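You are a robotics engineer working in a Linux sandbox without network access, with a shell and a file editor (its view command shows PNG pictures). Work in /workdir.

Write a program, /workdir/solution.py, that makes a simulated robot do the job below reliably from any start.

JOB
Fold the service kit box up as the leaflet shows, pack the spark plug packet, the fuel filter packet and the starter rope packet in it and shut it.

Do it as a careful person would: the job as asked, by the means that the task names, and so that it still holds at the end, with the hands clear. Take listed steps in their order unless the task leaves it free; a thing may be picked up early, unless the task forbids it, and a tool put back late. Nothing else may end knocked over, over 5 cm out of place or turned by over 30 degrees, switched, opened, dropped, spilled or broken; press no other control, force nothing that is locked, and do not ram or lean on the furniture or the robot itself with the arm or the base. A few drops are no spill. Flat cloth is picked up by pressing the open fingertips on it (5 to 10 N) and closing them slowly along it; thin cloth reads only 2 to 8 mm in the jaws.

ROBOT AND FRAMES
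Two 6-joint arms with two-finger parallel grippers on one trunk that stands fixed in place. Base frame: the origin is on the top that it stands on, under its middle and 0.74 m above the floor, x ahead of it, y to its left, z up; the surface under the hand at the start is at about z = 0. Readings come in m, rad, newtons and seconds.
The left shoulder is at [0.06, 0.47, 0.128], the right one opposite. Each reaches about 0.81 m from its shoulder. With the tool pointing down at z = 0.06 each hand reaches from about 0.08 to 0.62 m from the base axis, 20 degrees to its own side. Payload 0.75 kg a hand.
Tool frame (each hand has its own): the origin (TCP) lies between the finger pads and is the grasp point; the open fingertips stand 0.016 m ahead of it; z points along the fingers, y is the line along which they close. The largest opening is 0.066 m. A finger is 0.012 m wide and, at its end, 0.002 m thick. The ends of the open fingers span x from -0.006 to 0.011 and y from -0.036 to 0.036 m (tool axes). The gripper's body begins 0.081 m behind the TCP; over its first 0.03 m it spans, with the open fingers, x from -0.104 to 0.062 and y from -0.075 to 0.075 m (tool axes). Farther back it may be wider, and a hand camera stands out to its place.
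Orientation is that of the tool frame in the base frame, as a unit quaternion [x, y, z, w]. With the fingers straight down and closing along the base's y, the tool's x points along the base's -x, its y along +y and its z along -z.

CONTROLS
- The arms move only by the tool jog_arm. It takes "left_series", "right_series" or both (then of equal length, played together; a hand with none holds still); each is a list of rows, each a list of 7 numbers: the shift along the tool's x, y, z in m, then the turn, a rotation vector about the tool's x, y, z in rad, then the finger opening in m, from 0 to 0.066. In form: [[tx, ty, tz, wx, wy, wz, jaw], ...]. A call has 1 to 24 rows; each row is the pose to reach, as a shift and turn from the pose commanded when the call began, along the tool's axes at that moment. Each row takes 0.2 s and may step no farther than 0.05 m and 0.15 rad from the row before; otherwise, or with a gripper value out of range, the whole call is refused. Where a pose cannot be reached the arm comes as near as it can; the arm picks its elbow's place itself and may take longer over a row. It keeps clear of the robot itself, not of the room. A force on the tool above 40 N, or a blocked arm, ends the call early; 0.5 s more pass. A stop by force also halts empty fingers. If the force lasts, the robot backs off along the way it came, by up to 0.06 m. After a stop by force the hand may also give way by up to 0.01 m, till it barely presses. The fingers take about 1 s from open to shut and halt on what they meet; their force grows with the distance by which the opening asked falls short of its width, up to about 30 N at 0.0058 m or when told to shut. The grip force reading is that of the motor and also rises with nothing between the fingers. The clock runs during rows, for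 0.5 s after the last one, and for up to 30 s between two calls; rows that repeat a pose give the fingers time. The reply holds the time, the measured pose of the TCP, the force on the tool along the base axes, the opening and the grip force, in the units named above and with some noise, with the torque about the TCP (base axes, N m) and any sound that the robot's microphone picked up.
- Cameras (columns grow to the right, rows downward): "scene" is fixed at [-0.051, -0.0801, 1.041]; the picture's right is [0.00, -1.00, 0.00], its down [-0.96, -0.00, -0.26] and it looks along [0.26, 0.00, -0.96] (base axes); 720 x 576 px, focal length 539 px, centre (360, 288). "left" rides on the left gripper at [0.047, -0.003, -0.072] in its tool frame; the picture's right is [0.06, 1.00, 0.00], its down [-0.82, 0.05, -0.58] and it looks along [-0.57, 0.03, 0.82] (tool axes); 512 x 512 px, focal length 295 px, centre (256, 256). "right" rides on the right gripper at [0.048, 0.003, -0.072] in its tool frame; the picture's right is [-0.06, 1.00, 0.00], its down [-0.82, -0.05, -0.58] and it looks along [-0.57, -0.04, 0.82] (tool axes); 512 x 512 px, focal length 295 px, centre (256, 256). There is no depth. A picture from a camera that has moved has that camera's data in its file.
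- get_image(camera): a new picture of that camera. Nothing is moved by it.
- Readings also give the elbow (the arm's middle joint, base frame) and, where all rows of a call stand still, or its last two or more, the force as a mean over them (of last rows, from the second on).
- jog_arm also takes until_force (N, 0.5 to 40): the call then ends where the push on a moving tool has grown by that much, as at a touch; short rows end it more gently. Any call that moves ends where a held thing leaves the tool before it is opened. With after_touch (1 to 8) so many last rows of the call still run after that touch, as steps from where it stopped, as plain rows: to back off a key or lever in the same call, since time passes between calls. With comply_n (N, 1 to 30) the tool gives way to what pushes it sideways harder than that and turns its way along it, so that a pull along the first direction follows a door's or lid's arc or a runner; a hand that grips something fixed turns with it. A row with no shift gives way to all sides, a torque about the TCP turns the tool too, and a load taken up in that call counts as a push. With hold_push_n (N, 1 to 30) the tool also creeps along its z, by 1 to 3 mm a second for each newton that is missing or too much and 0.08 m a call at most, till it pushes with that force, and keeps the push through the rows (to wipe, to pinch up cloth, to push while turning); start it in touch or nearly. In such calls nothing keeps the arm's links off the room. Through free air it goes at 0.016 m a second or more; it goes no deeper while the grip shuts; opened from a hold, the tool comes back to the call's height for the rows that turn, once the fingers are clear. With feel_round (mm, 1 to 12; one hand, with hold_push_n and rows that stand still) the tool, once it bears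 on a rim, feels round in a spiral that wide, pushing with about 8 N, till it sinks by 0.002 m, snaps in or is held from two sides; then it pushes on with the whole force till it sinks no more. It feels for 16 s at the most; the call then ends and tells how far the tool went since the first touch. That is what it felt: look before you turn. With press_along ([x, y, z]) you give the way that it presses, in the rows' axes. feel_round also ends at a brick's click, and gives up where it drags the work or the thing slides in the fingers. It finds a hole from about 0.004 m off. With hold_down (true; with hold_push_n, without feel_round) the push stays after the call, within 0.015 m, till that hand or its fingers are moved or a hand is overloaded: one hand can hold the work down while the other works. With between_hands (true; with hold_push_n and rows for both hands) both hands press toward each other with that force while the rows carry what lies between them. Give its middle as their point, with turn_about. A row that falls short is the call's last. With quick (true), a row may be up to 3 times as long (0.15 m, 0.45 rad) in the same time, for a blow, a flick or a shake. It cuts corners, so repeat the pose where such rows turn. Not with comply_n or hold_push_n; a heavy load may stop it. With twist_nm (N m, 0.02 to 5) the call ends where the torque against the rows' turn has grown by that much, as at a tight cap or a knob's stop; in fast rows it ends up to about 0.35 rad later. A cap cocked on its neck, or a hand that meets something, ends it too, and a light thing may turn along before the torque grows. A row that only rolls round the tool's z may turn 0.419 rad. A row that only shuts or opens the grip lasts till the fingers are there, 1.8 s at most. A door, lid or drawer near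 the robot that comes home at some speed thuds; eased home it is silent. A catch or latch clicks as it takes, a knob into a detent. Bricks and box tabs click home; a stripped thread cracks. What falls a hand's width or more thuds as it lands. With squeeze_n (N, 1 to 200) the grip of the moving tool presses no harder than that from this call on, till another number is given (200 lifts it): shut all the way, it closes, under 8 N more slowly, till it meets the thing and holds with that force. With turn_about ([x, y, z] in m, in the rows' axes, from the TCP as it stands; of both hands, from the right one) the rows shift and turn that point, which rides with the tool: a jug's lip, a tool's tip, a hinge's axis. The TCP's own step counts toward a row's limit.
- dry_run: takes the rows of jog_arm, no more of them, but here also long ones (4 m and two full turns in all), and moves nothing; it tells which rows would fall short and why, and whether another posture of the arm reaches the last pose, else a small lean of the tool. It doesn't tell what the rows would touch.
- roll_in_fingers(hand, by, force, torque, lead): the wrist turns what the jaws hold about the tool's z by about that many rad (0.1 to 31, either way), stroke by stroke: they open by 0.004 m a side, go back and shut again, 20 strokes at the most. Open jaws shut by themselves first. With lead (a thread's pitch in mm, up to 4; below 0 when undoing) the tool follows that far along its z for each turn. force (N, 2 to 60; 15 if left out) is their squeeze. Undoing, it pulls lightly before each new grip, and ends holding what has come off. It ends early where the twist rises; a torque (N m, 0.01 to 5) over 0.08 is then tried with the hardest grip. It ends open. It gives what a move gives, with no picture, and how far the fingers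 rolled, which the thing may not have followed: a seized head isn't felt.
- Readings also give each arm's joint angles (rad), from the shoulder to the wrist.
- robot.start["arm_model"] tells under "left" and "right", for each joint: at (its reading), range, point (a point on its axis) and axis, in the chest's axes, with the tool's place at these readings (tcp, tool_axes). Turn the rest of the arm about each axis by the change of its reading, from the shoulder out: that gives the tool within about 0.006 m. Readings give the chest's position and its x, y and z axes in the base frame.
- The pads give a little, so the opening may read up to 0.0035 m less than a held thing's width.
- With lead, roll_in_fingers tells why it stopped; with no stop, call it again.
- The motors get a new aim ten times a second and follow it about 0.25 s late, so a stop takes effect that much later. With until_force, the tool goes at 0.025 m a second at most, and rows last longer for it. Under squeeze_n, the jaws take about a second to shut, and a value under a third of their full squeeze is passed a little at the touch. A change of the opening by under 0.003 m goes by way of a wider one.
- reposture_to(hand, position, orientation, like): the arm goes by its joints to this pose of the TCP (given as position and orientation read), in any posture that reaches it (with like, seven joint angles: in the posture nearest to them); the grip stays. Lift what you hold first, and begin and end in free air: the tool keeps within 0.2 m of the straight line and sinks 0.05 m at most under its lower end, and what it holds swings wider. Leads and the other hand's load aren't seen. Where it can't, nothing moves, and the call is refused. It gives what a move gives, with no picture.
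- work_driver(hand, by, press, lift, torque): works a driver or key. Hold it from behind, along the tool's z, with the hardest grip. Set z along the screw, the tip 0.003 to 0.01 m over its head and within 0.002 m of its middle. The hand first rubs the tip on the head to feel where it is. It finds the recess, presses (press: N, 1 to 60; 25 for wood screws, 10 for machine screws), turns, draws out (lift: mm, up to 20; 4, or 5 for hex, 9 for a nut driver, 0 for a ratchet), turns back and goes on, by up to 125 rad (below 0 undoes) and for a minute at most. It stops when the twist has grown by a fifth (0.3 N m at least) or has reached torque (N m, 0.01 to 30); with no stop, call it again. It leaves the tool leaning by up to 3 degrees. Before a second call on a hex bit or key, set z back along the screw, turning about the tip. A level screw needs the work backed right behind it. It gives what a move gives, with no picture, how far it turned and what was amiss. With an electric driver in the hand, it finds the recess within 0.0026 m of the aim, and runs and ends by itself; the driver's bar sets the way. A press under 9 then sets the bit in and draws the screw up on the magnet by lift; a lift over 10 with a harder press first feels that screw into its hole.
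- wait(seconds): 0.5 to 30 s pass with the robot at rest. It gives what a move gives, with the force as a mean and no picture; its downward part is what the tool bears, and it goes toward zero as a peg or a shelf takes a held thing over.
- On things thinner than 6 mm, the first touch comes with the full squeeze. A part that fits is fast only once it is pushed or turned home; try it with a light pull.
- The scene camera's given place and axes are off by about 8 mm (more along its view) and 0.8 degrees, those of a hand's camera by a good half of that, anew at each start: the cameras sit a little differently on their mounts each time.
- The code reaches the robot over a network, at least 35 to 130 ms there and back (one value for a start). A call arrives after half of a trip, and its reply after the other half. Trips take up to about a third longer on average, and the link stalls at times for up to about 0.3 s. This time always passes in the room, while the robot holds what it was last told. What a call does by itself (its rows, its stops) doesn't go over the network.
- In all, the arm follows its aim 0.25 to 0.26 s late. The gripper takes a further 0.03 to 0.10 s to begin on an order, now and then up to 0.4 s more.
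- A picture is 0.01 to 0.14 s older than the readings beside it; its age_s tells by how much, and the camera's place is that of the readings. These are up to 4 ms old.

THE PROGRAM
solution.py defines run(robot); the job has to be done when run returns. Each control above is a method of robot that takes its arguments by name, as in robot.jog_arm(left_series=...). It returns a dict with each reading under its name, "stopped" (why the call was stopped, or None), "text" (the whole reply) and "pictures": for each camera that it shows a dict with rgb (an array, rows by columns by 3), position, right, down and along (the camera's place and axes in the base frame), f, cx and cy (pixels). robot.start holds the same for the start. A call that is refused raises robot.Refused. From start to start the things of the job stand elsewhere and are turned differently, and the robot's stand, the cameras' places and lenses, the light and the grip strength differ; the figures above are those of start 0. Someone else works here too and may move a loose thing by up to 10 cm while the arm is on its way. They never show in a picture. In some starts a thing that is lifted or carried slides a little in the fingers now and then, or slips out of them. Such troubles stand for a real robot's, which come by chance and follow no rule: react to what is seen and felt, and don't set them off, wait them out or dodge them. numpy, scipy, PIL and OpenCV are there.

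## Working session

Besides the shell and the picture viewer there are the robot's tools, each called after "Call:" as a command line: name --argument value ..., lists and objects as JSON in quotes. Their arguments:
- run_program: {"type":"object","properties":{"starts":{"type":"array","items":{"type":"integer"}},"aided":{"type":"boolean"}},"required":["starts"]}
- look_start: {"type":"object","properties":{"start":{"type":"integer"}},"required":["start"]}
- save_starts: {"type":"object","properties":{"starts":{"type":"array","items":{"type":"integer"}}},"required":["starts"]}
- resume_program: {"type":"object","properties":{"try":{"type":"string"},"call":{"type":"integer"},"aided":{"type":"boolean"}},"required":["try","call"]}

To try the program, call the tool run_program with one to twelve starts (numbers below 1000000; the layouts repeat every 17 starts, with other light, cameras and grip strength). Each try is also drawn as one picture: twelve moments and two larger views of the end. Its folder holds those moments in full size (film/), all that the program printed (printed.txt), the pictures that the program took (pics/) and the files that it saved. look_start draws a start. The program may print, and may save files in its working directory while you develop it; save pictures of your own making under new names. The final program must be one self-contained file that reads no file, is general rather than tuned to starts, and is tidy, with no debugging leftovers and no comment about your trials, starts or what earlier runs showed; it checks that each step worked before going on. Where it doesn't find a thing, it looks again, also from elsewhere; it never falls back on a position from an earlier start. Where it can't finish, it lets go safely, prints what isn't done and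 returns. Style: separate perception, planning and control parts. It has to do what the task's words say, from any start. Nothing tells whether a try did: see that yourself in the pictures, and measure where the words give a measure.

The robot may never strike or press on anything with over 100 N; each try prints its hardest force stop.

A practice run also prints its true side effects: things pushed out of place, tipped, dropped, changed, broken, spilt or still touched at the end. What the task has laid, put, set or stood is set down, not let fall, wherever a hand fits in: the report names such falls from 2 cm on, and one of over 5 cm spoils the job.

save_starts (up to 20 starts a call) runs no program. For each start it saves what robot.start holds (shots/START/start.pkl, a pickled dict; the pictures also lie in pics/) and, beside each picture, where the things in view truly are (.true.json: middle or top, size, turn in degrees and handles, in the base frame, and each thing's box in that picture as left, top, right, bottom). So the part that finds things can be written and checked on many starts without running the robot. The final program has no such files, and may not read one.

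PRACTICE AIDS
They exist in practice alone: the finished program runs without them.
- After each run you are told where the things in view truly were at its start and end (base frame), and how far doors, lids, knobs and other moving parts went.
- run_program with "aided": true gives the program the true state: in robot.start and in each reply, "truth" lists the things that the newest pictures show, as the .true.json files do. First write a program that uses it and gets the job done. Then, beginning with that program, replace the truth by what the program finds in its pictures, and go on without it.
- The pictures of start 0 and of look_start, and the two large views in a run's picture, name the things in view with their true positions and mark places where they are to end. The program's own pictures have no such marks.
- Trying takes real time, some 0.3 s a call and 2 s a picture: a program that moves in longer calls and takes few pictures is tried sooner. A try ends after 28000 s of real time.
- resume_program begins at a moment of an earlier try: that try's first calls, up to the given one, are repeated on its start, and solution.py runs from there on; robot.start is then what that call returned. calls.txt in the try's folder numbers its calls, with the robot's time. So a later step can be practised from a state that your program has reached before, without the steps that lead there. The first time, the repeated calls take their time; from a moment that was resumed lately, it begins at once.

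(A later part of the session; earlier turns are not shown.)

```bash
cd /workdir && cat src/40_planner.py src/50_servo.py
```

```text
# ======================================================================================
# Planning: who does a stroke from where, and how the arms and the carton get there
# ======================================================================================


class Room:
    """What stands on the table besides the carton."""

    # upright cylinders (x, y, radius, height): the camera mast, and each arm's column and foot plate
    MAST = [(0, 0, 0.048, 0.04), (-0.005, 0, 0.033, 1.0)]
    BASES = [(0.06, y, r, h) for y in (-0.47, 0.47) for r, h in ((0.075, 0.17), (0.115, 0.025))]

    def __init__(self):
        self.leaflet, self.trinkets, self.packets = None, [], {}

    def packet_balls(self, names):
        balls = [np.zeros((0, 4))]
        for name in names:
            length, width, height = PACKETS[name]
            grid = itertools.product(*[np.linspace(-1, 1, int(side / 0.012) + 1) * (side / 2 - 0.008) for side in (length, width)])
            balls.append(balls_of(transform(table_pose(*self.packets[name]), lifted(np.array(list(grid)), height / 2)), 0.0115))
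        return np.vstack(balls)

    def clearance(self, balls, bases=True):
        """Least gap between each group of balls (..., n, 4) and all that must stay untouched."""
        x, y, z, radius = np.moveaxis(balls, -1, 0)
        gaps = np.ones(x.shape)
        for cx, cy, r, height in self.MAST + self.BASES * bases + [(*place, 0.025, 0.025) for place in self.trinkets]:
            gaps = np.minimum(gaps, np.maximum(np.hypot(x - cx, y - cy) - r, z - height))
        (width, depth, height), local = LEAFLET, transform(inverse(table_pose(*self.leaflet)), balls[..., :3])
        face = np.maximum((z * depth - (local[..., 1] + depth / 2) * height) / np.hypot(depth, height),
                          np.maximum(z - height, local[..., 1] - depth / 2 - 0.03))
        end = np.abs(local[..., 0]) - width / 2
        gaps = np.minimum(gaps, np.where((face > 0) & (end > 0), np.hypot(face, end), np.maximum(face, end)))
        return (gaps - radius).min(-1)


def key_poses(waypoints):
    """A few poses and jaw openings that stand for the whole path."""
    keys = [waypoints[0]]
    for point, following in zip(waypoints[1:], waypoints[2:] + waypoints[-1:]):
        move = following.pose - keys[-1].pose
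        if point is following or np.linalg.norm(move[:3, 3]) > 0.028 or np.abs(move[:3, :3]).max() > 0.4:
            keys.append(point)
    return np.array([key.pose for key in keys]), np.array([key.jaw for key in keys])


def hold_poses(points):
    """Ways to press the shut fingertips on each of the points, and their costs."""
    poses, costs = [], []
    for lean, bearings in ((0, 1), (22, 8), (38, 12), (52, 12)):
        for bearing, roll in itertools.product(np.arange(bearings) * 2 * np.pi / bearings, np.arange(4) * np.pi / 2):
            axes = rotation(bearing * EZ) @ rotation((180 + lean) * DEG * EY) @ rotation(roll * EZ)
            poses += [tool_at([*point, CARD + tip_drop(axes)], axes) for point in points]
            costs += [lean / 400] * len(points)
    return np.array(poses), np.array(costs)


Stance = namedtuple("Stance", "score hand stroke hold")
HOVER = 0.04


class Choices:
    """A step's strokes and holds, rated as far as that does not depend on where the carton lies.
    Ratings are 1 with all the wanted margins and 0 where something touches or a joint is at its limit."""

    def __init__(self, step):
        self.step = step
        card = np.vstack([carton_balls(shape) for shape in step.shapes])
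        card = card[np.unique(np.round(card[:, :3] / 0.006), axis=0, return_index=True)[1]]
        bystanders = carton_balls(step.shapes[0], set(PANELS) - step.touched)
        self.keys = [key_poses(sum(stroke.legs.values(), [])) for stroke in step.strokes]
        swept = [gripper_balls(*keys) for keys in self.keys]
        self.stroke_costs = np.array([stroke.cost for stroke in step.strokes])
        self.stroke_ratings = np.array([min(self._off_table(balls).min(), gap_between(balls[:, ABOVE_FINGERS], card).min(),
                                            gap_between(balls[:, ABOVE_TIPS], bystanders).min() + 0.004) for balls in swept]) / 0.008
        if len(step.hold_points):
            holds, costs = hold_poses(step.hold_points)
            balls = gripper_balls(holds, np.zeros(len(holds)))
            ratings = np.minimum(self._off_table(balls), gap_between(balls, card)) / 0.008
            keep = ratings > 0.3
            self.holds, self.hold_costs, self.hold_ratings = holds[keep], costs[keep], ratings[keep]
            self.pair_ratings = np.array([gap_between(balls[keep], path) for path in swept]) / 0.015

    @staticmethod
    def _off_table(balls):
        return (balls[..., ABOVE_FINGERS, 2] - balls[..., ABOVE_FINGERS, 3]).min(-1) - CARD


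class Planner:
    PARKED = {hand: tool_at([0.25, 0.47 * s, 0.19], tool_axes(-EZ, EY)) for hand, s in (("left", 1), ("right", -1))}
    GRID = np.arange(0.06, 0.421, 0.02), np.arange(-0.32, 0.141, 0.02), np.arange(-180, 180, 10) * DEG
    JOINT_STEP = np.array([0.07, 0.07, 0.08, 0.11, 0.11, 0.13])
    ENOUGH = 0.4

    def __init__(self, room, estimator):
        self.room, self.estimator = room, estimator
        self.places = np.stack(np.meshgrid(*self.GRID, indexing="ij"), -1).reshape(-1, 3)

    def reach(self, hand, poses, jaws):
        """Rating of each path of tool poses (..., n, 4, 4) by joint limits and by the room."""
        q = solve_joints(hand, poses)
        ratings = joint_margin(q - self.estimator.offsets(hand)).min(-1) / 0.2
        if q.shape[-2] > 1:
            ratings[np.abs(np.diff(q, axis=-2)).max((-1, -2)) > 2.5] = -1
        # close to the shoulder the joints' friction reads as so much force that a press would trip the stop
        ratings = np.minimum(ratings, (np.linalg.norm(poses[..., :2, 3] - SHOULDER[hand][:2], axis=-1).min(-1) - 0.2) / 0.12)
        good = ratings > 0
        if good.any():
            balls = arm_balls(hand, q[good], np.broadcast_to(jaws, q.shape[:-1])[good])
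            ratings[good] = np.minimum(ratings[good], self.room.clearance(balls).min(-1) / 0.02)
        return np.minimum(ratings, 1)

    def _scores(self, choices, cartons, hand):
        """Scores by carton pose, stroke and hold, with this hand doing the stroke."""
        strokes = np.stack([self.reach(hand, cartons[:, None] @ poses, jaws) if rating > 0 else -np.ones(len(cartons))
                            for (poses, jaws), rating in zip(choices.keys, choices.stroke_ratings)], 1)
        strokes = np.minimum(strokes, choices.stroke_ratings)
        if not len(choices.step.hold_points):
            return (strokes - choices.stroke_costs)[..., None]
        holds, useful = -np.ones((len(cartons), len(choices.holds))), strokes.max(1) > 0
        holds[useful] = self.reach(OTHER[hand], (cartons[useful, None] @ choices.holds)[:, :, None], 0.0)
        ratings = np.minimum(np.minimum(strokes[:, :, None], choices.pair_ratings), np.minimum(holds, choices.hold_ratings)[:, None])
        return ratings - choices.stroke_costs[:, None] - choices.hold_costs

    def survey(self, choices, places):
        """The best score of a step at each of these places of the carton, before the arms are checked against each other."""
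        if not len(places):
            return np.zeros(0)
        parts = np.array_split(table_pose(*places.T), 1 + len(places) // 25)
        return np.concatenate([np.max([self._scores(choices, part, hand).max((1, 2)) for hand in HANDS], 0) for part in parts])

    def stance(self, choices, carton, held=None):
        """The best hand, stroke and hold for a step; held is the hand and hold already in place, which is liked."""
        best = Stance(-1, None, None, None)
        for hand in HANDS:
            scores = self._scores(choices, carton[None], hand)[0]
            if not len(choices.step.hold_points):
                best = max(best, Stance(scores.max(), hand, choices.step.strokes[scores.argmax()], None), key=lambda s: s.score)
                continue
            if held and held[0] == OTHER[hand]:
                scores[:, np.abs(choices.holds - held[1]).max((1, 2)) < 1e-6] += 0.1
            for index in np.argsort(-scores, axis=None)[:200]:
                i, j = np.unravel_index(index, scores.shape)
                if scores[i, j] <= max(best.score, 0):
                    break
                poses, jaws = choices.keys[i]
                gap = gap_between(arm_balls(hand, solve_joints(hand, carton @ poses), jaws),
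                                  arm_balls(OTHER[hand], solve_joints(OTHER[hand], carton @ choices.holds[j]), 0.0)).min()
                score = min(scores[i, j], gap / 0.015)
                if score > best.score:
                    best = Stance(score, hand, choices.step.strokes[i], choices.holds[j])
        return best

    # ---- sliding the carton ----

    def carton_clearance(self, angles, places):
        """Gap between the carton and the room at each place; flat card may lie under an arm's foot plate."""
        rim = carton_rim(angles)
        rim = rim[np.unique(np.round(rim / [0.03, 0.03, 1]), axis=0, return_index=True)[1]]
        standing, gaps = rim[:, 2] > 2 * CARD, []
        for part in np.array_split(table_pose(*places.T), 1 + len(places) // 1000):
            balls = balls_of(rim @ np.swapaxes(part[:, :3, :3], 1, 2) + part[:, None, :3, 3], 0.006)
            gap = self.room.clearance(balls, bases=False)
            gaps.append(np.minimum(gap, self.room.clearance(balls[:, standing])) if standing.any() else gap)
        return np.concatenate(gaps)

    @staticmethod
    def effort(move):
        return np.linalg.norm(move * [1, 1, 0.2], axis=-1)

    def slides(self, angles, start):
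        """Cost of sliding the carton from start to each of self.places, their clearances, and each one's predecessor."""
        shape, gaps = tuple(len(axis) for axis in self.GRID), self.carton_clearance(angles, self.places)
        toll = 1 + np.clip((0.03 - gaps) / 0.015, 0, None) ** 2 + 300 * (gaps < -0.008)
        index, spacing = np.arange(len(gaps)).reshape(shape), np.array([axis[1] - axis[0] for axis in self.GRID])
        padded, links = np.pad(np.pad(index, [(0, 0), (0, 0), (1, 1)], "wrap"), [(1, 1), (1, 1), (0, 0)], constant_values=-1), []
        for move in itertools.product((-1, 0, 1), repeat=3):
            neighbour = padded[tuple(slice(1 + d, 1 + d + n) for d, n in zip(move, shape))]
            a, b = index[neighbour >= 0], neighbour[neighbour >= 0]
            links.append((self.effort(spacing * move) * (toll[a] + toll[b]) / 2, a, b))
        away = self.effort(self.moves(start, self.places))
        near = np.argsort(away)[:10]
        links.append(((away[near] + 1e-4) * toll[near], np.full(len(near), len(gaps)), near))
        costs, a, b = (np.concatenate(part) for part in zip(*links))
        costs, before = csgraph.dijkstra(csr_matrix((costs, (a, b)), (len(gaps) + 1,) * 2), indices=len(gaps), return_predecessors=True)
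        return costs[:-1], gaps, before[:-1]

    @staticmethod
    def moves(start, places):
        moves = places - start
        moves[..., 2] = wrap(moves[..., 2])
        return moves

    def route(self, angles, start, goal):
        """Places in small steps along which the carton slides from start to the place numbered goal."""
        before, chain = self.slides(angles, start)[2], [goal]
        while before[chain[-1]] < len(before):
            chain.append(before[chain[-1]])
        chain = np.vstack([start, self.places[chain[::-1]]])
        chain[:, 2] = np.unwrap(chain[:, 2])
        gaps, route, i = self.carton_clearance(angles, chain), [chain[:1]], 0
        while i < len(chain) - 1:
            for j in range(len(chain) - 1, i, -1):
                line = np.linspace(chain[i], chain[j], 2 + int(self.effort(chain[j] - chain[i]) / 0.012))[1:]
                if j == i + 1 or self.carton_clearance(angles, line).min() > min(gaps[i:j + 1].min() - 0.002, 0.025):
                    break
            route.append(line)
            i = j
        return np.vstack(route)

    def best_place(self, angles, start, groups, shunned=()):
        """The place from which the most of the coming work can be done. groups holds the tasks in the order in which
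        they are due, each task a list of Choices; gives the place's number, or None if it allows no task of the first group."""
        costs, gaps, _ = self.slides(angles, start)
        usable = (gaps > 0.008) & (costs < 8)
        for place in shunned:
            usable &= self.effort(self.moves(place, self.places)) > 0.04
        candidates = np.flatnonzero(usable)
        draw = np.random.default_rng(len(shunned)).random(len(candidates))
        candidates = candidates[np.argsort(draw * (0.5 + costs[candidates]))[:420]]
        values = -0.9 * np.sqrt(costs[candidates]) + np.minimum(gaps[candidates], 0.04) * 10
        running = np.ones(len(candidates), bool)
        for number, group in enumerate(groups):
            places, done = self.places[candidates[running]], []
            for task in group:
                scores = np.ones(len(places))
                for choices in task:
                    alive = scores > self.ENOUGH
                    scores[alive] = np.minimum(scores[alive], self.survey(choices, places[alive]))
                done.append(scores > self.ENOUGH)
                values[running] += np.where(done[-1], 2 * np.minimum(scores, 0.9) if number == 0 else 0.7 * scores, 0)
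            if number == 0:
                values[~np.any(done, 0)] = -np.inf
            running[running] = np.all(done, 0)
            running &= values >= np.sort(values)[-60:][0]
            if not running.any():
                break
        return candidates[values.argmax()] if len(values) and np.isfinite(values.max()) else None

    def slide_grip(self, angles, route):
        """The hand and handle that take the carton farthest along the route, and the number of its places that they cover."""
        cartons, card, best = table_pose(*route.T), carton_balls(angles), (0, None, None, 0)
        for handle in handles(angles):
            poses = np.array([handle.hover.pose, handle.grip.pose])
            if gap_between(gripper_balls(poses, [handle.grip.jaw] * 2)[:, ABOVE_FINGERS], card).min() < 0.005:
                continue
            for hand in HANDS:
                ratings = np.minimum.accumulate(self.reach(hand, cartons[:, None] @ poses, handle.hover.jaw))
                jumps = np.abs(np.diff(solve_joints(hand, cartons @ poses[1]), axis=0)).max(1) > 1
                count = int(((ratings > 0.2) & (np.r_[0, np.cumsum(jumps)] == 0)).sum())
                value = (count - 1) * (1 + ratings[count - 1] - handle.cost)
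                if count > 1 and value > best[0]:
                    best = value, hand, handle, count
        return best[1:]

    # ---- free moves ----

    def transit(self, hand, start, goal, jaws, obstacles):
        """Joint rows from start to goal that keep clear of the room, the table and the obstacles (balls); None if there are none."""
        def above(q, height):
            T = raised(forward(hand, q), height)
            T[:2, 3] += 0.3 * height * unit(SHOULDER[hand][:2] - T[:2, 3])
            up = solve_joints(hand, T)
            up[5] = q[5] + wrap(up[5] - q[5])
            return np.clip(up, JOINT_LOW + 0.1, JOINT_HIGH - 0.1) if height else q

        def rated(corners):
            rows = np.vstack([np.linspace(a, b, 2 + int(np.max(np.abs(b - a) / self.JOINT_STEP)))[1:]
                              for a, b in zip(corners, corners[1:]) if b is not a])
            balls = arm_balls(hand, np.vstack([start, (np.vstack([start, rows[:-1]]) + rows) / 2, rows]), max(jaws))
            gaps = np.minimum(np.minimum(self.room.clearance(balls), gap_between(balls, obstacles)),
                              (balls[..., 2] - balls[..., 3]).min(1))
            blocked = gaps.min() < min(0.006, gaps[0] - 0.002, gaps[-1] - 0.002)
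            return np.inf if blocked else len(rows) + 30 * (np.clip(1 - gaps / 0.028, 0, 1) ** 2).sum(), rows

        heights = (0, 0.05, 0.11, 0.2)
        tries = [rated([start, above(start, a), above(goal, b), goal]) for a, b in itertools.product(heights, heights) if abs(a - b) < 0.12]
        draw, parked = np.random.default_rng(0), solve_joints(hand, self.PARKED[hand])
        while len(tries) < 120 and (min(cost for cost, _ in tries) == np.inf or 13 < len(tries) < 40):
            ends = [above(q, draw.choice(heights[:3])) for q in (start, goal)]
            via = draw.dirichlet([1, 1, 1]) @ [*ends, parked] + draw.normal(0, 0.2, 6)
            tries.append(rated([start, ends[0], above(via, 0.01 + 0.2 * draw.random()), ends[1], goal]))
        cost, rows = min(tries, key=lambda found: found[0])
        return rows if cost < np.inf else None


# ======================================================================================
# Control: the arms
# ======================================================================================


class Trouble(Exception):
    """A step did not work."""


class Arm:
    """One arm's latest readings, its last command, and a learnt model of how it trails commands."""

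    def __init__(self, hand):
        self.hand = hand
        self.command, self.jaw_command = None, JAW_OPEN
        self.heading = np.zeros(6)
        self.aim = None                 # the last waypoint that was asked for
        # per joint: lag by friction (rad) and sag per unit of gravity torque (rad per N m)
        self.trail = np.array([[2.4, 0], [17.5, -3.6], [7, -1.9], [2, -20], [3, -16], [4, 0]]) / 1000
        self.trail_spread = np.array([np.diag([a, b]) ** 2.0 for a, b in
                                      np.array([[1, 0], [3, 0.5], [2, 0.5], [1, 8], [1, 6], [1.5, 0]]) / 1000])

    def read(self, reply):
        self.read_pose = pose(reply[self.hand + "_position"],
                              Rotation.from_quat(reply[self.hand + "_orientation"]).as_matrix())
        self.read_joints = np.delete(reply[self.hand + "_joint angles"], 2)
        self.jaw = reply[self.hand + "_grip_width"]
        self.force = np.array(reply[self.hand + "_contact_force"])

    def lead(self, joints, heading):
        """How far the command must lie beyond joints for the arm to get there."""
        return self.trail[:, 0] * heading + self.trail[:, 1] * gravity_torque(self.hand, joints)

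    def learn(self, moving):
        """Refine the trailing model from where the joints that were moving have come to rest."""
        lag = solve_joints(self.hand, self.command) - self.read_joints
        for j, terms in enumerate(np.column_stack([self.heading, gravity_torque(self.hand, self.read_joints)])):
            if moving[j]:
                gain = self.trail_spread[j] @ terms / (terms @ self.trail_spread[j] @ terms + 0.002 ** 2)
                self.trail[j] += gain * np.clip(lag[j] - terms @ self.trail[j], -0.006, 0.006)
                self.trail_spread[j] -= np.outer(gain, terms @ self.trail_spread[j])


class Servo:
    """Moves the true tool poses along given paths, allowing for joint offsets, friction and sag."""

    ROWS = 24

    def __init__(self, robot, estimator):
        self.robot, self.estimator = robot, estimator
        self.arms = {hand: Arm(hand) for hand in HANDS}
        self.heard = []
        self._read(robot.start)
        for hand in HANDS:
            self._guess_command(hand)

    def _read(self, reply):
        self.reply = reply
        for arm in self.arms.values():
            arm.read(reply)

    def _guess_command(self, hand):
        arm = self.arms[hand]
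        arm.command = forward(hand, arm.read_joints + arm.lead(arm.read_joints, np.zeros(6)))

    def joints(self, hand):
        return solve_joints(hand, self.tool(hand))

    def tool(self, hand):
        arm = self.arms[hand]
        return self.estimator.corrected(hand, arm.read_joints, arm.read_pose)

    def view(self, camera, picture=None):
        picture = picture or self.robot.get_image(camera=camera)["pictures"][camera]
        if camera == "scene":
            return View(camera, picture)
        arm = self.arms[camera]
        return View(camera, picture, arm.read_joints, arm.read_pose, arm.jaw)

    def wait(self, seconds):
        self._read(self.robot.wait(seconds=seconds))

    def reposture(self, hand, joints):
        """Go by the joints to a posture; this also makes the commanded pose known exactly."""
        arm = self.arms[hand]
        target = joints - self.estimator.offsets(hand)
        arm.heading = np.sign(target - arm.read_joints)
        target = target + arm.lead(target, arm.heading)
        T = forward(hand, target)
        self._read(self.robot.reposture_to(hand=hand, position=T[:3, 3].tolist(), like=np.insert(target, 2, 0).tolist(),
                                           orientation=Rotation.from_matrix(T[:3, :3]).as_quat().tolist()))
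        arm.command = T

    def _commands(self, hand, path, onward):
        """Commanded poses, jaw openings and joint headings that make the arm pass through path."""
        arm, rows = self.arms[hand], []
        last = solve_joints(hand, arm.aim.pose) - self.estimator.offsets(hand) if onward else arm.read_joints
        heading, command = arm.heading, arm.command
        for joints, jaw, force in path:
            yielding = joint_torque(hand, joints, force) / JOINT_STIFFNESS
            joints = joints - self.estimator.offsets(hand)
            change = joints - last
            moving = np.abs(change) > 0.0012
            heading, last = np.where(moving, np.sign(change), heading), np.where(moving, joints, last)
            if onward and np.abs(change).max() < 0.012:
                heading = np.where(np.abs(yielding) > 0.003, np.sign(yielding), heading)
            target = forward(hand, joints + arm.lead(joints, heading) + yielding)
            step = pose_step(command, target)
            parts = int(max(np.linalg.norm(step[:3]) / 0.048, np.linalg.norm(step[3:]) / 0.145)) + 1
            rows += [(blend(command, target, k / parts), jaw, heading, np.abs(change) > 0.004) for k in range(1, parts + 1)]
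            command = target
        return rows

    def _play(self, commands, options):
        count = max(len(rows) for rows in commands.values())
        commands = {hand: rows + rows[-1:] * (count - len(rows)) for hand, rows in commands.items()}
        for first in range(0, count, self.ROWS):
            series = {hand + "_series": [[*pose_step(self.arms[hand].command, row[0]).tolist(), float(row[1])]
                                         for row in rows[first:first + self.ROWS]] for hand, rows in commands.items()}
            self._read(self.robot.jog_arm(**series, **options))
            for hand, rows in commands.items():
                arm = self.arms[hand]
                arm.command, arm.jaw_command, arm.heading = rows[first:first + self.ROWS][-1][:3]
            if self.reply["stopped"]:
                for hand in commands:
                    self._guess_command(hand)
                raise Trouble("the arm stopped: " + self.reply["stopped"])

    def follow(self, paths, free=False, onward=False, **options):
        """Play {hand: [(true joint angles, jaw, force to exert), ...]}, one entry a row; free says that nothing is touched."""
        commands = {hand: self._commands(hand, path, onward) for hand, path in paths.items()}
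        for hand, path in paths.items():
            self.arms[hand].aim = Waypoint(forward(hand, path[-1][0]), *path[-1][1:])
        self._play(commands, options)
        if free:
            for hand, rows in commands.items():
                self.arms[hand].learn(rows[-1][3])

    def straight(self, hand, waypoints, step=0.02, turn=0.1, start=None):
        """Rows along straight tool moves through waypoints."""
        last, path = start or Waypoint(self.tool(hand), self.arms[hand].jaw_command), []
        for point in waypoints:
            point = Waypoint(*point)
            point = point._replace(jaw=last.jaw if point.jaw is None else point.jaw)
            move = pose_step(last.pose, point.pose)
            n = max(1, int(np.ceil(max(np.linalg.norm(move[:3]) / step, np.linalg.norm(move[3:]) / turn,
                                       abs(point.jaw - last.jaw) / 0.012, np.linalg.norm(point.force - last.force) / 6))))
            path += [(solve_joints(hand, blend(last.pose, point.pose, t)), last.jaw + t * (point.jaw - last.jaw),
                      last.force + t * (point.force - last.force)) for t in np.arange(1, n + 1) / n]
            last = point
        return path

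    def move(self, hand, waypoints, step=0.02, turn=0.1, free=False, onward=False, **options):
        start = self.arms[hand].aim if onward else None
        self.follow({hand: self.straight(hand, waypoints, step, turn, start)}, free, onward, **options)

    def settle(self, hand, T, within=0.0012):
        """Correct what is left of the error at T, in free air."""
        for _ in range(3):
            if np.linalg.norm(self.tool(hand)[:3, 3] - T[:3, 3]) < within:
                return
            self.move(hand, [(T, None)])

    def grip(self, hand, jaw, **options):
        arm = self.arms[hand]
        self._play({hand: [(arm.command, jaw, arm.heading)] * 2}, options)
```

```bash
cd /workdir && cat src/60_job.py src/20_perception.py dev/w.py dev/h.py solution.py
```

```text
# ======================================================================================
# Control: the job
# ======================================================================================


class Worker:
    """Moves the hands about the room and does single steps on the carton."""

    HOLD_FORCE = 15
    SQ = 12

    def __init__(self, robot):
        self.estimator, self.room = Estimator(), Room()
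        self.servo, self.planner = Servo(robot, self.estimator), Planner(self.room, self.estimator)
        self.angles = dict(FLAT)
        self.held = None            # the hand that presses the carton down, and its pose on the carton

    @property
    def carton(self):
        return self.estimator.carton

    # ---- free moves ----

    def obstacles(self, hand):
        other = OTHER[hand]
        return np.vstack([carton_balls(self.angles, table=self.carton), self.room.packet_balls(self.room.packets),
                          arm_balls(other, self.servo.joints(other), self.servo.arms[other].jaw)])

    def go(self, hand, point, may_park=True):
        """Take a hand through free air to a waypoint; the other hand makes room if it has to."""
        arm, goal, other = self.servo.arms[hand], solve_joints(hand, point.pose), OTHER[hand]
        may_park = may_park and not (self.held and self.held[0] == other)
        if may_park and gap_between(arm_balls(hand, goal, JAW_OPEN), arm_balls(other, self.servo.joints(other), JAW_OPEN)) < 0.03:
            self.park(other)
        rows = self.planner.transit(hand, self.servo.joints(hand), goal, (arm.jaw, point.jaw), self.obstacles(hand))
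        if rows is None and may_park:
            self.park(other)
            rows = self.planner.transit(hand, self.servo.joints(hand), goal, (arm.jaw, point.jaw), self.obstacles(hand))
        if rows is None:
            raise Trouble("the %s hand has no free way" % hand)
        self.servo.follow({hand: [(q, point.jaw, NO_FORCE) for q in rows]}, free=True)

    def park(self, hand):
        if self.held and self.held[0] == hand:
            self.let_go()
        if np.abs(self.servo.tool(hand) - Planner.PARKED[hand]).max() > 0.08:
            self.go(hand, Waypoint(Planner.PARKED[hand], JAW_OPEN), may_park=False)

    def play(self, hand, waypoints, step=0.01, **options):
        self.servo.move(hand, placed(self.carton, waypoints), step, 0.14, **options)

    # ---- holding the carton down ----

    def press(self, hand, point):
        """Touch down lightly, then press from the height that was felt; gives the waypoint at that height."""
        self.play(hand, [Waypoint(raised(point.pose, 0.007), point.jaw), Waypoint(point.pose, point.jaw),
                         Waypoint(point.pose, point.jaw, -5 * EZ)], 0.006)
        felt = self.servo.tool(hand)[2, 3] - point.pose[2, 3]
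        if felt > 0.008:
            raise Trouble("the %s hand came down on something" % hand)
        point = point._replace(pose=raised(point.pose, felt))
        self.play(hand, [point], onward=True)
        print('   felt %.1f' % (felt * 1e3), self.servo.arms[hand].force)
        return point

    def hold(self, hand, T):
        if self.held and self.held[0] == hand and np.allclose(self.held[1], T):
            return
        self.let_go()
        self.go(hand, Waypoint(self.carton @ raised(T, HOVER), 0.045))
        self.look(hand)
        self.play(hand, [Waypoint(raised(T, 0.014), 0.0)], free=True)
        self.press(hand, Waypoint(T, 0.0, -self.HOLD_FORCE * EZ))
        self.held = hand, T

    def let_go(self):
        if self.held:
            hand, self.held = self.held[0], None
            here = self.servo.tool(hand)
            self.servo.move(hand, [(here, None), (raised(here, HOVER), None)], 0.012)

    # ---- strokes ----

    def perform(self, step, stance):
        hand, legs = stance.hand, stance.stroke.legs
        if stance.hold is None:
            self.let_go()
        else:
            self.hold(OTHER[hand], stance.hold)
        self.go(hand, placed(self.carton, legs["hover"])[0])
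        self.look(hand)
        getattr(self, "_" + step.kind)(hand, legs)
        self.angles = dict(step.shapes[-1])

    def _lift(self, hand, legs):
        self.play(hand, legs["hover"])
        felt = self.press(hand, legs["press"][0]).pose[2, 3] - legs["press"][0].pose[2, 3]
        self.servo.grip(hand, 0.0, squeeze_n=self.SQ)
        self.note(hand, legs["rise"][0])
        self.servo.arms[hand].aim = self.servo.arms[hand].aim._replace(jaw=0.0)
        self.play(hand, placed(pose(felt * EZ), legs["rise"]), onward=True)
        self.note(hand, legs["rise"][-1])
        self.servo.grip(hand, JAW_OPEN, squeeze_n=200)
        self.play(hand, legs["leave"])

    def _fold(self, hand, legs):
        self.play(hand, legs["reach"])
        self.play(hand, legs["fold"], 0.006, onward=True)
        self.note(hand, legs["fold"][-1])
        self.play(hand, legs["leave"], onward=True)

    def _ear(self, hand, legs):
        self.play(hand, legs["reach"])
        self.servo.grip(hand, 0.0, squeeze_n=12)
        self.play(hand, legs["fold"])
        self.note(hand, legs["fold"][-1])
        self.play(hand, legs["back"], onward=True)
        self.play(hand, legs["leave"], squeeze_n=200)

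    def _roll(self, hand, legs):
        self.play(hand, legs["reach"])
        for part in (legs["fold"][:4], legs["fold"][4:], legs["roll"][:3], legs["roll"][3:]):
            self.play(hand, part, 0.004, onward=True)
            self.note(hand, part[-1])
        self.servo.grip(hand, 0.0)
        self.note(hand, legs["roll"][-1])
        self.play(hand, legs["leave"])

    # ---- sliding the carton ----

    def slide(self, goal):
        """Slide the carton to the planner's place number goal, in legs with a look after each."""
        self.let_go()
        for _ in range(16):
            here = table_place(self.carton)
            route = self.planner.route(self.angles, here, goal)
            efforts = np.r_[0, np.cumsum(self.planner.effort(np.diff(route, axis=0)))]
            if efforts[-1] < 0.02:
                return
            room = self.planner.carton_clearance(self.angles, route[efforts < 0.2]).min()
            hand, handle, count = self.planner.slide_grip(self.angles, route[efforts < np.interp(room, [0.01, 0.05], [0.11, 0.22])])
            if hand is None:
                raise Trouble("no hand can slide the carton")
            self.park(OTHER[hand])
            self.go(hand, placed(self.carton, [handle.hover])[0])
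            self.look(hand)
            self._drag(hand, handle, route[:count] + np.outer(np.linspace(1, 0, count), Planner.moves(here, table_place(self.carton))))
            self.look(hand)

    def _drag(self, hand, handle, route):
        grip = handle.grip
        if handle.pinch:
            self.play(hand, [grip])
            self.servo.grip(hand, 0.0)
            carried = Waypoint(raised(grip.pose, 0.002), 0.0)
        else:
            carried = self.press(hand, grip)
        self.servo.move(hand, [placed(T, [carried])[0] for T in table_pose(*route.T)], 0.014, 0.1, onward=True)
        self.estimator.place_carton(table_place(self.servo.tool(hand) @ inverse(grip.pose)), 0.008, 0.05)
        self.play(hand, [Waypoint(grip.pose, grip.jaw), handle.hover], 0.012)


# ======================================================================================
# Perception
# ======================================================================================


class View:
    """One picture with its camera's data as given, and the colour maps drawn from it."""

    def __init__(self, camera, picture, joints=None, tool=None, jaw=None):
        self.camera, self.joints, self.tool, self.jaw = camera, joints, tool, jaw
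        axes = np.column_stack([picture["right"], picture["down"], picture["along"]])
        self.given = pose(picture["position"], Rotation.from_matrix(axes).as_matrix())
        self.f, self.centre = picture["f"], np.array([picture["cx"], picture["cy"]]) - 0.5
        self.rgb = np.ascontiguousarray(picture["rgb"])
        self.size = np.array(self.rgb.shape[1::-1])
        r, g, b = np.moveaxis(self.rgb.astype(np.float32), 2, 0)
        self.tan = (r + g) / 2 - 0.75 * b          # high on card, lower on wood, near zero on the robot
        dark = ((self.rgb.max(2) < 110) & (r - b < 0.12 * r + 8)).astype(np.uint8)
        dark = cv2.morphologyEx(dark, cv2.MORPH_OPEN, np.ones((7, 7), np.uint8))
        self.robot = cv2.dilate(dark, np.ones((9, 9), np.uint8))

    def project(self, eye, points):
        """Pixels of points seen from the camera pose eye; points behind it land far outside."""
        p = (points - eye[:3, 3]) @ eye[:3, :3]
        return np.where(p[..., 2:] > 0.01, self.f * p[..., :2] / np.maximum(p[..., 2:], 0.01) + self.centre, -1e4)

    def on_plane(self, eye, pixels, z):
        rays = lifted((np.asarray(pixels, float) - self.centre) / self.f, 1.0) @ eye[:3, :3].T
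        return eye[:3, 3] + rays * (z - eye[2, 3]) / np.minimum(rays[..., 2:], -1e-3)

    def shows(self, pixels, border=3):
        return ((pixels > border) & (pixels < self.size - 1 - border)).all(-1)

    def pose_jacobian(self, eye, points):
        """Change of each pixel with a small shift and turn of the camera along its own axes."""
        x, y, z = ((points - eye[:3, 3]) @ eye[:3, :3]).T
        x, y, o = x / z, y / z, np.zeros_like(z)
        return self.f * np.stack([np.stack([-1 / z, o, x / z, x * y, -1 - x * x, y], -1),
                                  np.stack([o, -1 / z, y / z, 1 + y * y, -x * y, -x], -1)], 1)


def sample(image, pixels, outside=0.0):
    flat = np.asarray(pixels, np.float32).reshape(-1, 2)
    padded = np.resize(flat, (-(-max(len(flat), 1) // 512), 512, 2))
    values = cv2.remap(image, padded[..., 0], padded[..., 1], cv2.INTER_LINEAR, borderValue=outside)
    return values.reshape((-1,) + image.shape[2:])[:len(flat)].reshape(np.shape(pixels)[:-1] + image.shape[2:])


def nudge(step):
    return pose(step[:3], rotation(step[3:]))


def pose_step(A, B):
    D = inverse(A) @ B
    return np.r_[D[:3, 3], rotation_vector(D[:3, :3])]


def edge_normals(view, eye, points, tangents, outward):
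    """Pixels of edge points, and the picture direction across each edge that leads off its face."""
    pixels = view.project(eye, points)
    along = unit(view.project(eye, points + 1e-4 * tangents) - pixels)
    across = np.stack([along[:, 1], -along[:, 0]], -1)
    off_face = view.project(eye, points + 1e-4 * outward) - pixels
    return pixels, across * np.sign((across * off_face).sum(1, keepdims=True))


def find_steps(image, hidden, pixels, normals, reach):
    """Distance along each normal to the clearest fall in image, and how clear that fall is."""
    offsets = np.arange(-reach - 2, reach + 2.01, 0.5)
    line = pixels[:, None] + offsets[:, None] * normals[:, None]
    v = sample(image, line)
    fall = (v[:, :-4] + v[:, 1:-3] - v[:, 3:-1] - v[:, 4:]) / 2 / np.maximum(v[:, :-4], 60)
    fall[sample(hidden, line, 1)[:, 2:-2] > 0] = 0
    offsets = offsets[2:-2]
    best = np.clip(np.argmax(fall * np.exp(-0.5 * (offsets / reach) ** 2), 1), 1, len(offsets) - 2)
    a, b, c = (fall[np.arange(len(best)), best + k] for k in (-1, 0, 1))
    return offsets[best] + 0.5 * np.clip((a - c) / (2 * np.minimum(a - 2 * b + c, -1e-6)), -1, 1), b


def hidden_by_card(eye, points, poses, skip=()):
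    """Which points (carton frame) have a panel between them and the camera."""
    hidden = np.zeros(len(points), bool)
    for name, T in poses.items():
        if name in skip:
            continue
        back = inverse(T)
        a, b = transform(back, eye[:3, 3]) - CARD / 2 * EZ, transform(back, points) - CARD / 2 * EZ
        through = (a[2] * b[:, 2] < 0) & (np.abs(b[:, 2]) > 0.7 * CARD)
        if through.any():
            hits = a + (b[through] - a) * (a[2] / (a[2] - b[through, 2:]))
            hidden[through] |= inside_outline(PANELS[name].outline, hits[:, :2])
    return hidden


def visible_edges(view, eye, angles, names):
    """Points, tangents and outward directions of the cut edges of these panels that the camera sees."""
    poses, found = panel_poses(angles), [np.zeros((0, 9))]
    for name in names:
        if name not in CUT_EDGES:
            continue
        T, (flat, tangents) = poses[name], CUT_EDGES[name]
        local_eye = transform(inverse(T), eye[:3, 3])
        points = lifted(flat, CARD if local_eye[2] > CARD / 2 else 0.0)
        steep = np.abs(unit(local_eye - points)[:, 2]) > 0.15
        tangents = lifted(tangents, 0.0)
        found.append(np.hstack([transform(T, points), tangents @ T[:3, :3].T, np.cross(tangents, EZ) @ T[:3, :3].T])[steep])
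    edges = np.vstack(found)
    edges = edges[view.shows(view.project(eye, edges[:, :3]))]
    edges = edges[~hidden_by_card(eye, edges[:, :3], poses)]
    return edges[:, :3], edges[:, 3:6], edges[:, 6:]


EdgeFit = namedtuple("EdgeFit", "eye information matched share")


def fit_edges(view, start, prior, covariance, edges_from, reaches, image=None, hidden=None):
    """Camera pose that lays model edges on the picture's edges, held near prior by covariance."""
    image = view.tan if image is None else image
    hidden = view.robot if hidden is None else hidden
    eye, stiffness = start, np.linalg.inv(covariance)
    for reach in reaches:
        points, tangents, outward = edges_from(eye)
        if len(points) < 12:
            return None
        pixels, normals = edge_normals(view, eye, points, tangents, outward)
        shift, clearness = find_steps(image, hidden, pixels, normals, reach)
        in_view = max(1, (sample(hidden, pixels, 1) == 0).sum())
        keep = clearness > 0.13
        points, normals, target = points[keep], normals[keep], (pixels + shift[:, None] * normals)[keep]
        if len(points) < 12:
            return None
        scale = max(0.5, reach / 5)
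        for _ in range(4):
            miss = ((target - view.project(eye, points)) * normals).sum(1)
            J = np.einsum("ni,nij->nj", normals, view.pose_jacobian(eye, points))
            weight = 0.15 / (scale ** 2 + miss ** 2)
            information = J.T @ (J * weight[:, None])
            eye = eye @ nudge(np.linalg.solve(information + stiffness,
                                              J.T @ (weight * miss) + stiffness @ pose_step(eye, prior)))
    matched = int((np.abs(miss) < 1.0).sum())
    return EdgeFit(eye, information, matched, matched / in_view)


def fit_edges_widely(view, prior, covariance, edges_from, **maps):
    """fit_edges from starts spread over the prior's uncertainty; the best match is returned."""
    points = edges_from(prior)[0]
    if len(points) < 12:
        return None
    J = view.pose_jacobian(prior, points).reshape(-1, 6)
    root = np.linalg.cholesky(covariance)
    _, spread, ways = np.linalg.svd(J @ root / np.sqrt(len(points)), full_matrices=False)
    widest = float(np.clip(2 * spread[0], 5, 40))
    reaches = [widest * k for k in (1, 0.7, 0.5, 0.3, 0.2) if widest * k > 4] + [4, 3]
    starts = [prior] + [prior @ nudge(root @ way * k) for k in (1.3, -1.3, 2.6, -2.6)
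                        for way, pixels in zip(ways[:3], spread) if pixels * abs(k) > 5]
    best = None
    for start in starts:
        fit = fit_edges(view, start, prior, covariance, edges_from, reaches, **maps)
        if fit and (best is None or fit.matched * fit.share > best.matched * best.share):
            best = fit
        if best and best.share > 0.7 and best.matched > 100:
            break
    return best


def _finger_edges():
    found = []
    for s in (-1, 1):
        for a, b, outward in (((8.5, 33, 15.5), (-1.5, 33, 15.5), (0, -1, 0)), ((-2, 33, 13), (-6.8, 33, -14), (0, -1, 0)),
                              ((8.7, 35, 14.3), (13.2, 43.6, -8.3), (1, 0, 0))):
            points, tangents = along_segments([np.array([a, b]) * [1e-3, s * 1e-3, 1e-3]], 0.001)
            found.append((points, tangents, np.tile(np.multiply(outward, [1, s, 1]), (len(points), 1))))
    return tuple(np.vstack(part) for part in zip(*found))


FINGER_EDGES = _finger_edges()


class Estimator:
    """Kalman filter over the arms' joint offsets, the cameras' mounting errors and the carton's place."""

    OFFSETS = {"left": slice(0, 6), "right": slice(12, 18)}
    MOUNT = {"left": slice(6, 12), "right": slice(18, 24), "scene": slice(24, 30)}
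    CARTON = slice(30, 33)
    PICTURE_NOISE = np.diag(np.r_[[0.0005] * 3, [0.002] * 3] ** 2)

    def __init__(self):
        arm = [0.015, 0.012, 0.012, 0.04, 0.04, 0.04, 0.004, 0.004, 0.006, 0.007, 0.007, 0.007]
        self.state = np.zeros(33)
        self.covariance = np.diag(np.array(arm + arm + [0.008, 0.008, 0.016, 0.012, 0.012, 0.012, 1, 1, 1]) ** 2)

    @property
    def carton(self):
        return table_pose(*self.state[self.CARTON])

    def offsets(self, hand):
        return self.state[self.OFFSETS[hand]]

    def corrected(self, hand, joints, read_pose, state=None):
        """True pose of something on the hand whose pose is read as read_pose."""
        offsets = (self.state if state is None else state)[self.OFFSETS[hand]]
        return forward(hand, joints + offsets) @ inverse(forward(hand, joints)) @ read_pose

    def eye(self, view, state=None):
        """True pose of the view's camera in the base frame."""
        state = self.state if state is None else state
        eye = view.given @ nudge(state[self.MOUNT[view.camera]])
        return eye if view.camera == "scene" else self.corrected(view.camera, view.joints, eye, state)

    def carton_eye(self, view, state=None):
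        state = self.state if state is None else state
        return inverse(table_pose(*state[self.CARTON])) @ self.eye(view, state)

    def place_carton(self, place, shift, turn):
        """Take a new guess at the carton's place, that uncertain and unrelated to all else."""
        self.state[self.CARTON] = place
        self.covariance[self.CARTON, :] = self.covariance[:, self.CARTON] = 0
        self.loosen_carton(shift, turn)

    def loosen_carton(self, shift, turn):
        self.covariance[self.CARTON, self.CARTON] += np.diag([shift ** 2, shift ** 2, turn ** 2])

    def _linearised(self, predict, state):
        eye = predict(state)
        return eye, np.stack([pose_step(eye, predict(state + 1e-5 * e)) for e in np.eye(len(state))], 1) / 1e-5

    def _fuse(self, predict, edges_from, view, least_matched, least_share, **maps):
        eye, H = self._linearised(predict, self.state)
        spread = H @ self.covariance @ H.T + self.PICTURE_NOISE
        fit = fit_edges_widely(view, eye, spread * 4, edges_from, **maps)
        if fit is None or fit.matched < least_matched or fit.share < least_share:
            return None
        noise = np.linalg.inv(fit.information + np.eye(6)) + self.PICTURE_NOISE
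        state = self.state
        for _ in range(2):
            eye, H = self._linearised(predict, state)
            surprise = pose_step(eye, fit.eye) + H @ (state - self.state)
            weight = np.linalg.inv(H @ self.covariance @ H.T + noise)
            gain = self.covariance @ H.T @ weight
            state = self.state + gain @ surprise
        if surprise @ weight @ surprise > 45:
            return None
        self.state, self.covariance = state, self.covariance - gain @ H @ self.covariance
        self.covariance = (self.covariance + self.covariance.T) / 2
        return fit

    def observe_carton(self, view, angles, names):
        """Learn from the edges of the named panels; gives the fit, or None if they were not found."""
        return self._fuse(lambda state: self.carton_eye(view, state),
                          lambda eye: visible_edges(view, eye, angles, names), view, 45, 0.45)

    def observe_fingers(self, view):
        """Learn a hand camera's mounting from the outline of the open fingertips."""
        mount = inverse(view.tool) @ view.given
        return self._fuse(lambda state: mount @ nudge(state[self.MOUNT[view.camera]]), lambda eye: FINGER_EDGES,
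                          view, 90, 0.75, image=np.float32(150) - np.minimum(view.tan, 100), hidden=0 * view.robot)


# dev wrapper round Worker: truth-aided look, notes, snapshots
from h import *
import json
pl=lambda t:np.array([*t['centre'][:2],t['yaw']*DEG])
class DW(Worker):
    def __init__(s,robot,snap=None,save=True):
        st=pickle.load(open('/workdir/runs/%s/snap%d.pkl'%snap,'rb')) if snap else None
        s.r=Proxy(robot,st['n'] if st else 0); Worker.__init__(s,s.r); s.save=save
        if st:
            s.estimator.__dict__.update(st['E']); s.angles=st['ang']; s.r.truth=st['truth']; s.held=st.get('held'); s.room.__dict__.update(st.get('room',{}))
            for h in HANDS: s.servo.arms[h].__dict__.update(st['arms'][h])
        T=s.r.truth
        if s.room.leaflet is None:
            s.room.leaflet=pl(T['box leaflet']); s.room.trinkets=[t['centre'][:2] for k,t in T.items() if 'spray' in k]
            s.room.packets={k:pl(T[k+' packet']) for k in PACKETS if k+' packet' in T}
    def snap(s,tag=''):
        pickle.dump(dict(n=s.r.n,E=s.estimator.__dict__,ang=s.angles,held=s.held,room=s.room.__dict__,truth=s.r.truth,arms={h:s.servo.arms[h].__dict__ for h in HANDS}),open('snap%d.pkl'%s.r.n,'wb')); print('SNAP',s.r.n,tag)
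    def tang(s):
        a=dict(s.angles)
        for k,t in s.r.truth.items():
            if 'now' in t and t['n']==s.r.n: a[k.replace('lid wing','wing').replace('lid flap','flap')]=t['now']*DEG
        return a
    def state(s,tag=''):
        b=s.r.truth['service kit box']
        print(s.r.n,tag,'box',b['centre'],b['yaw'],b['tilt'],' '.join('%s=%.0f'%(SHORT(k),t['now']) for k,t in s.r.truth.items() if 'now' in t and abs(t['now'])>1 and t['n']==s.r.n))
    def pic(s,cam):
        v=s.servo.view(cam)
        if s.save: pickle.dump(dict(v={k:x for k,x in v.__dict__.items() if k not in('tan','robot')},E=s.estimator.__dict__,ang=s.tang(),believed=dict(s.angles),truth=s.r.truth),open('v%03d_%s.pkl'%(s.r.n,cam),'wb'))
        return v
    def look(s,hand,quiet=True):
        v=s.pic(hand); s.angles=s.tang(); E=s.estimator; E.loosen_carton(.003,.024)
        f=E.observe_carton(v,s.angles,PANELS)
        if f is None: E.place_carton(pl(s.r.truth['service kit box']),.003,.02); f=E.observe_carton(v,s.angles,PANELS); print('   refit',f and f[2:])
        if not quiet: s.state('look')
    def note(s,hand,p,tag=''):
        a=s.servo.arms[hand]; C=s.carton; t=inverse(C)@s.servo.tool(hand); s.pic(hand)
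        s.state('  err %s F %s w %.1f'%((transform(t,TIP)-transform(p.pose,TIP))*1e3,(C[:3,:3].T@a.force).round(),a.jaw*1e3))
    def do(s,mk,name,later=()):
        for k in range(3):
            ch=Choices(mk(s.angles,name)); st=s.planner.stance(ch,s.carton,s.held)
            if st.score>.4: break
            g=s.planner.best_place(s.angles,table_place(s.carton),[[[ch]]]+list(later)); print('slide to',s.planner.places[g]*[1e3,1e3,1/DEG]); s.slide(g); s.state('slid')
        print('==',ch.step.kind,name,st.hand,'score %.2f cost %.2f'%(st.score,st.stroke.cost),'hold',None if st.hold is None else (transform(st.hold,TIP)[:2]*1e3,(st.hold[:3,2]*100).round()))
        s.perform(ch.step,st); s.look(st.hand,False)
# dev harness: proxy that logs, keeps truth, and snapshots state for resume
import sys,pickle,os,time,glob
from core import *
np.set_printoptions(precision=1,suppress=True,linewidth=220)
class Proxy:
    def __init__(s,r,n=0):
        s._r=r; s.start=r.start; s.Refused=r.Refused; s.n=n; s.truth={}; s.log=open('log.pkl','ab'); s.take(r.start)
    def take(s,r):
        for t in r.get('truth') or []: s.truth[t['name'].replace('service kit box ','')]=dict(t,n=s.n)
    def __getattr__(s,name):
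        def f(**k):
            s.n+=1; r=getattr(s._r,name)(**k); s.take(r)
            for key in r:
                if not key.startswith(('left_','right_','chest')) and 'joints allow' not in key and 'stops so far' not in key and not key.startswith('stopped') and key not in('stopped','text','t','truth','pictures','taken'): print('   [%d]'%s.n,key,r[key])
            if r['stopped']: print('   [%d] STOP'%s.n,r['stopped'])
            pickle.dump((s.n,name,k,{a:b for a,b in r.items() if a not in('pictures','text')}),s.log); s.log.flush()
            if name=='get_image':
                s.lastpic=(s.n,k['camera'])
                cv2.imwrite('c%03d_%s.png'%s.lastpic,r['pictures'][k['camera']]['rgb'][:,:,::-1])
            return r
        return f
SHORT=lambda k:''.join(w[0] for w in k.split()).upper() if ' ' in k else k
class Dev:
    def __init__(s,robot,snap=None):
        st=pickle.load(open('/workdir/runs/%s/snap%d.pkl'%snap,'rb')) if snap else None
        s.r=Proxy(robot,st['n'] if st else 0); s.E=Estimator(); s.S=Servo(s.r,s.E); s.ang=dict(FLAT); s.x={}
        if st:
            s.E.__dict__.update(st['E']); s.ang=st['ang']; s.x=st['x']; s.r.truth=st['truth']
            for h in HANDS: s.S.arms[h].__dict__.update(st['arms'][h])
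    def snap(s,tag=''):
        pickle.dump(dict(n=s.r.n,E=s.E.__dict__,ang=s.ang,x=s.x,truth=s.r.truth,arms={h:s.S.arms[h].__dict__ for h in HANDS}),open('snap%d.pkl'%s.r.n,'wb')); print('SNAP',s.r.n,tag)
    def tbox(s):
        b=s.r.truth['service kit box']; return [*b['centre'][:2],b['yaw']*DEG]
    def tang(s):
        for k,t in s.r.truth.items():
            if 'now' in t: s.ang[k.replace('lid wing','wing').replace('lid flap','flap')]=t['now']*DEG
    def state(s,tag=''):
        b=s.r.truth['service kit box']
        print(s.r.n,tag,'box',b['centre'],b['yaw'],b['tilt'],' '.join('%s%s=%.0f'%('' if t['n']==s.r.n else '~',SHORT(k),t['now']) for k,t in s.r.truth.items() if 'now' in t and abs(t['now'])>1))
    def see(s,cam,tag='',names=None,loose=.003):
        v=s.S.view(cam); s.tang(); s.E.loosen_carton(loose,loose*8)
        f=s.E.observe_carton(v,s.ang,names or PANELS)
        pickle.dump(dict(v={k:x for k,x in v.__dict__.items() if k not in('tan','robot')},E=s.E.__dict__,ang=dict(s.ang),truth=s.r.truth),open('v%03d_%s.pkl'%(s.r.n,cam),'wb'))
        s.state('%s fit=%s'%(tag,f and '%d/%.2f'%f[2:])); return v
    def show(s,h,T=None,tag='',side=0):
        a=s.S.arms[h]; t=s.S.tool(h); tip=transform(inverse(s.E.carton)@t,fingertip(side,a.jaw))
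        print(s.r.n,tag,h[0],'tip',tip*1e3,*(['err',(t-T)[:3,3]*1e3] if T is not None else []),'F',s.E.carton[:3,:3].T@a.force,'w %.1f'%(a.jaw*1e3))
import sys; sys.path.insert(0,'/workdir/dev')
from w import *
def lift(s,hand,legs,sq=13):
    S=s.servo; a=S.arms[hand]
    s.play(hand,legs['hover']+legs['reach'][:1]); s.play(hand,legs['reach'][1:],.004,onward=True)
    felt=S.tool(hand)[2,3]-legs['reach'][-1].pose[2,3]; up=pose(felt*EZ)
    s.play(hand,placed(up,legs['press']),onward=True); print('   felt %.1f'%(felt*1e3),a.force)
    S.grip(hand,0.,squeeze_n=sq); print('   w',a.jaw*1e3,a.force,S.reply[hand+'_finger_force']); a.aim=a.aim._replace(jaw=0.)
    s.play(hand,placed(up,legs['rise']),onward=True); s.note(hand,legs['rise'][-1])
    S.grip(hand,JAW_OPEN,squeeze_n=200); s.play(hand,legs['leave'])
def run(robot):
    d=DW(robot,('025_start4',48)); d._lift=lambda h,l:lift(d,h,l)
    for n in ['left side','right side','left wing','right wing','flap','inner wall']:
        ch=Choices(lift_step(d.angles,n)); st=d.planner.stance(ch,d.carton); print('==',n,st.hand,st.score,st.stroke and st.stroke.cost)
        if st.stroke:
            try: d.perform(ch.step,st); d.look(st.hand,False)
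            except Trouble as e: print(e); d.servo.grip(st.hand,JAW_OPEN,squeeze_n=200); d.servo.move(st.hand,[(raised(d.servo.tool(st.hand),.04),None)])
```

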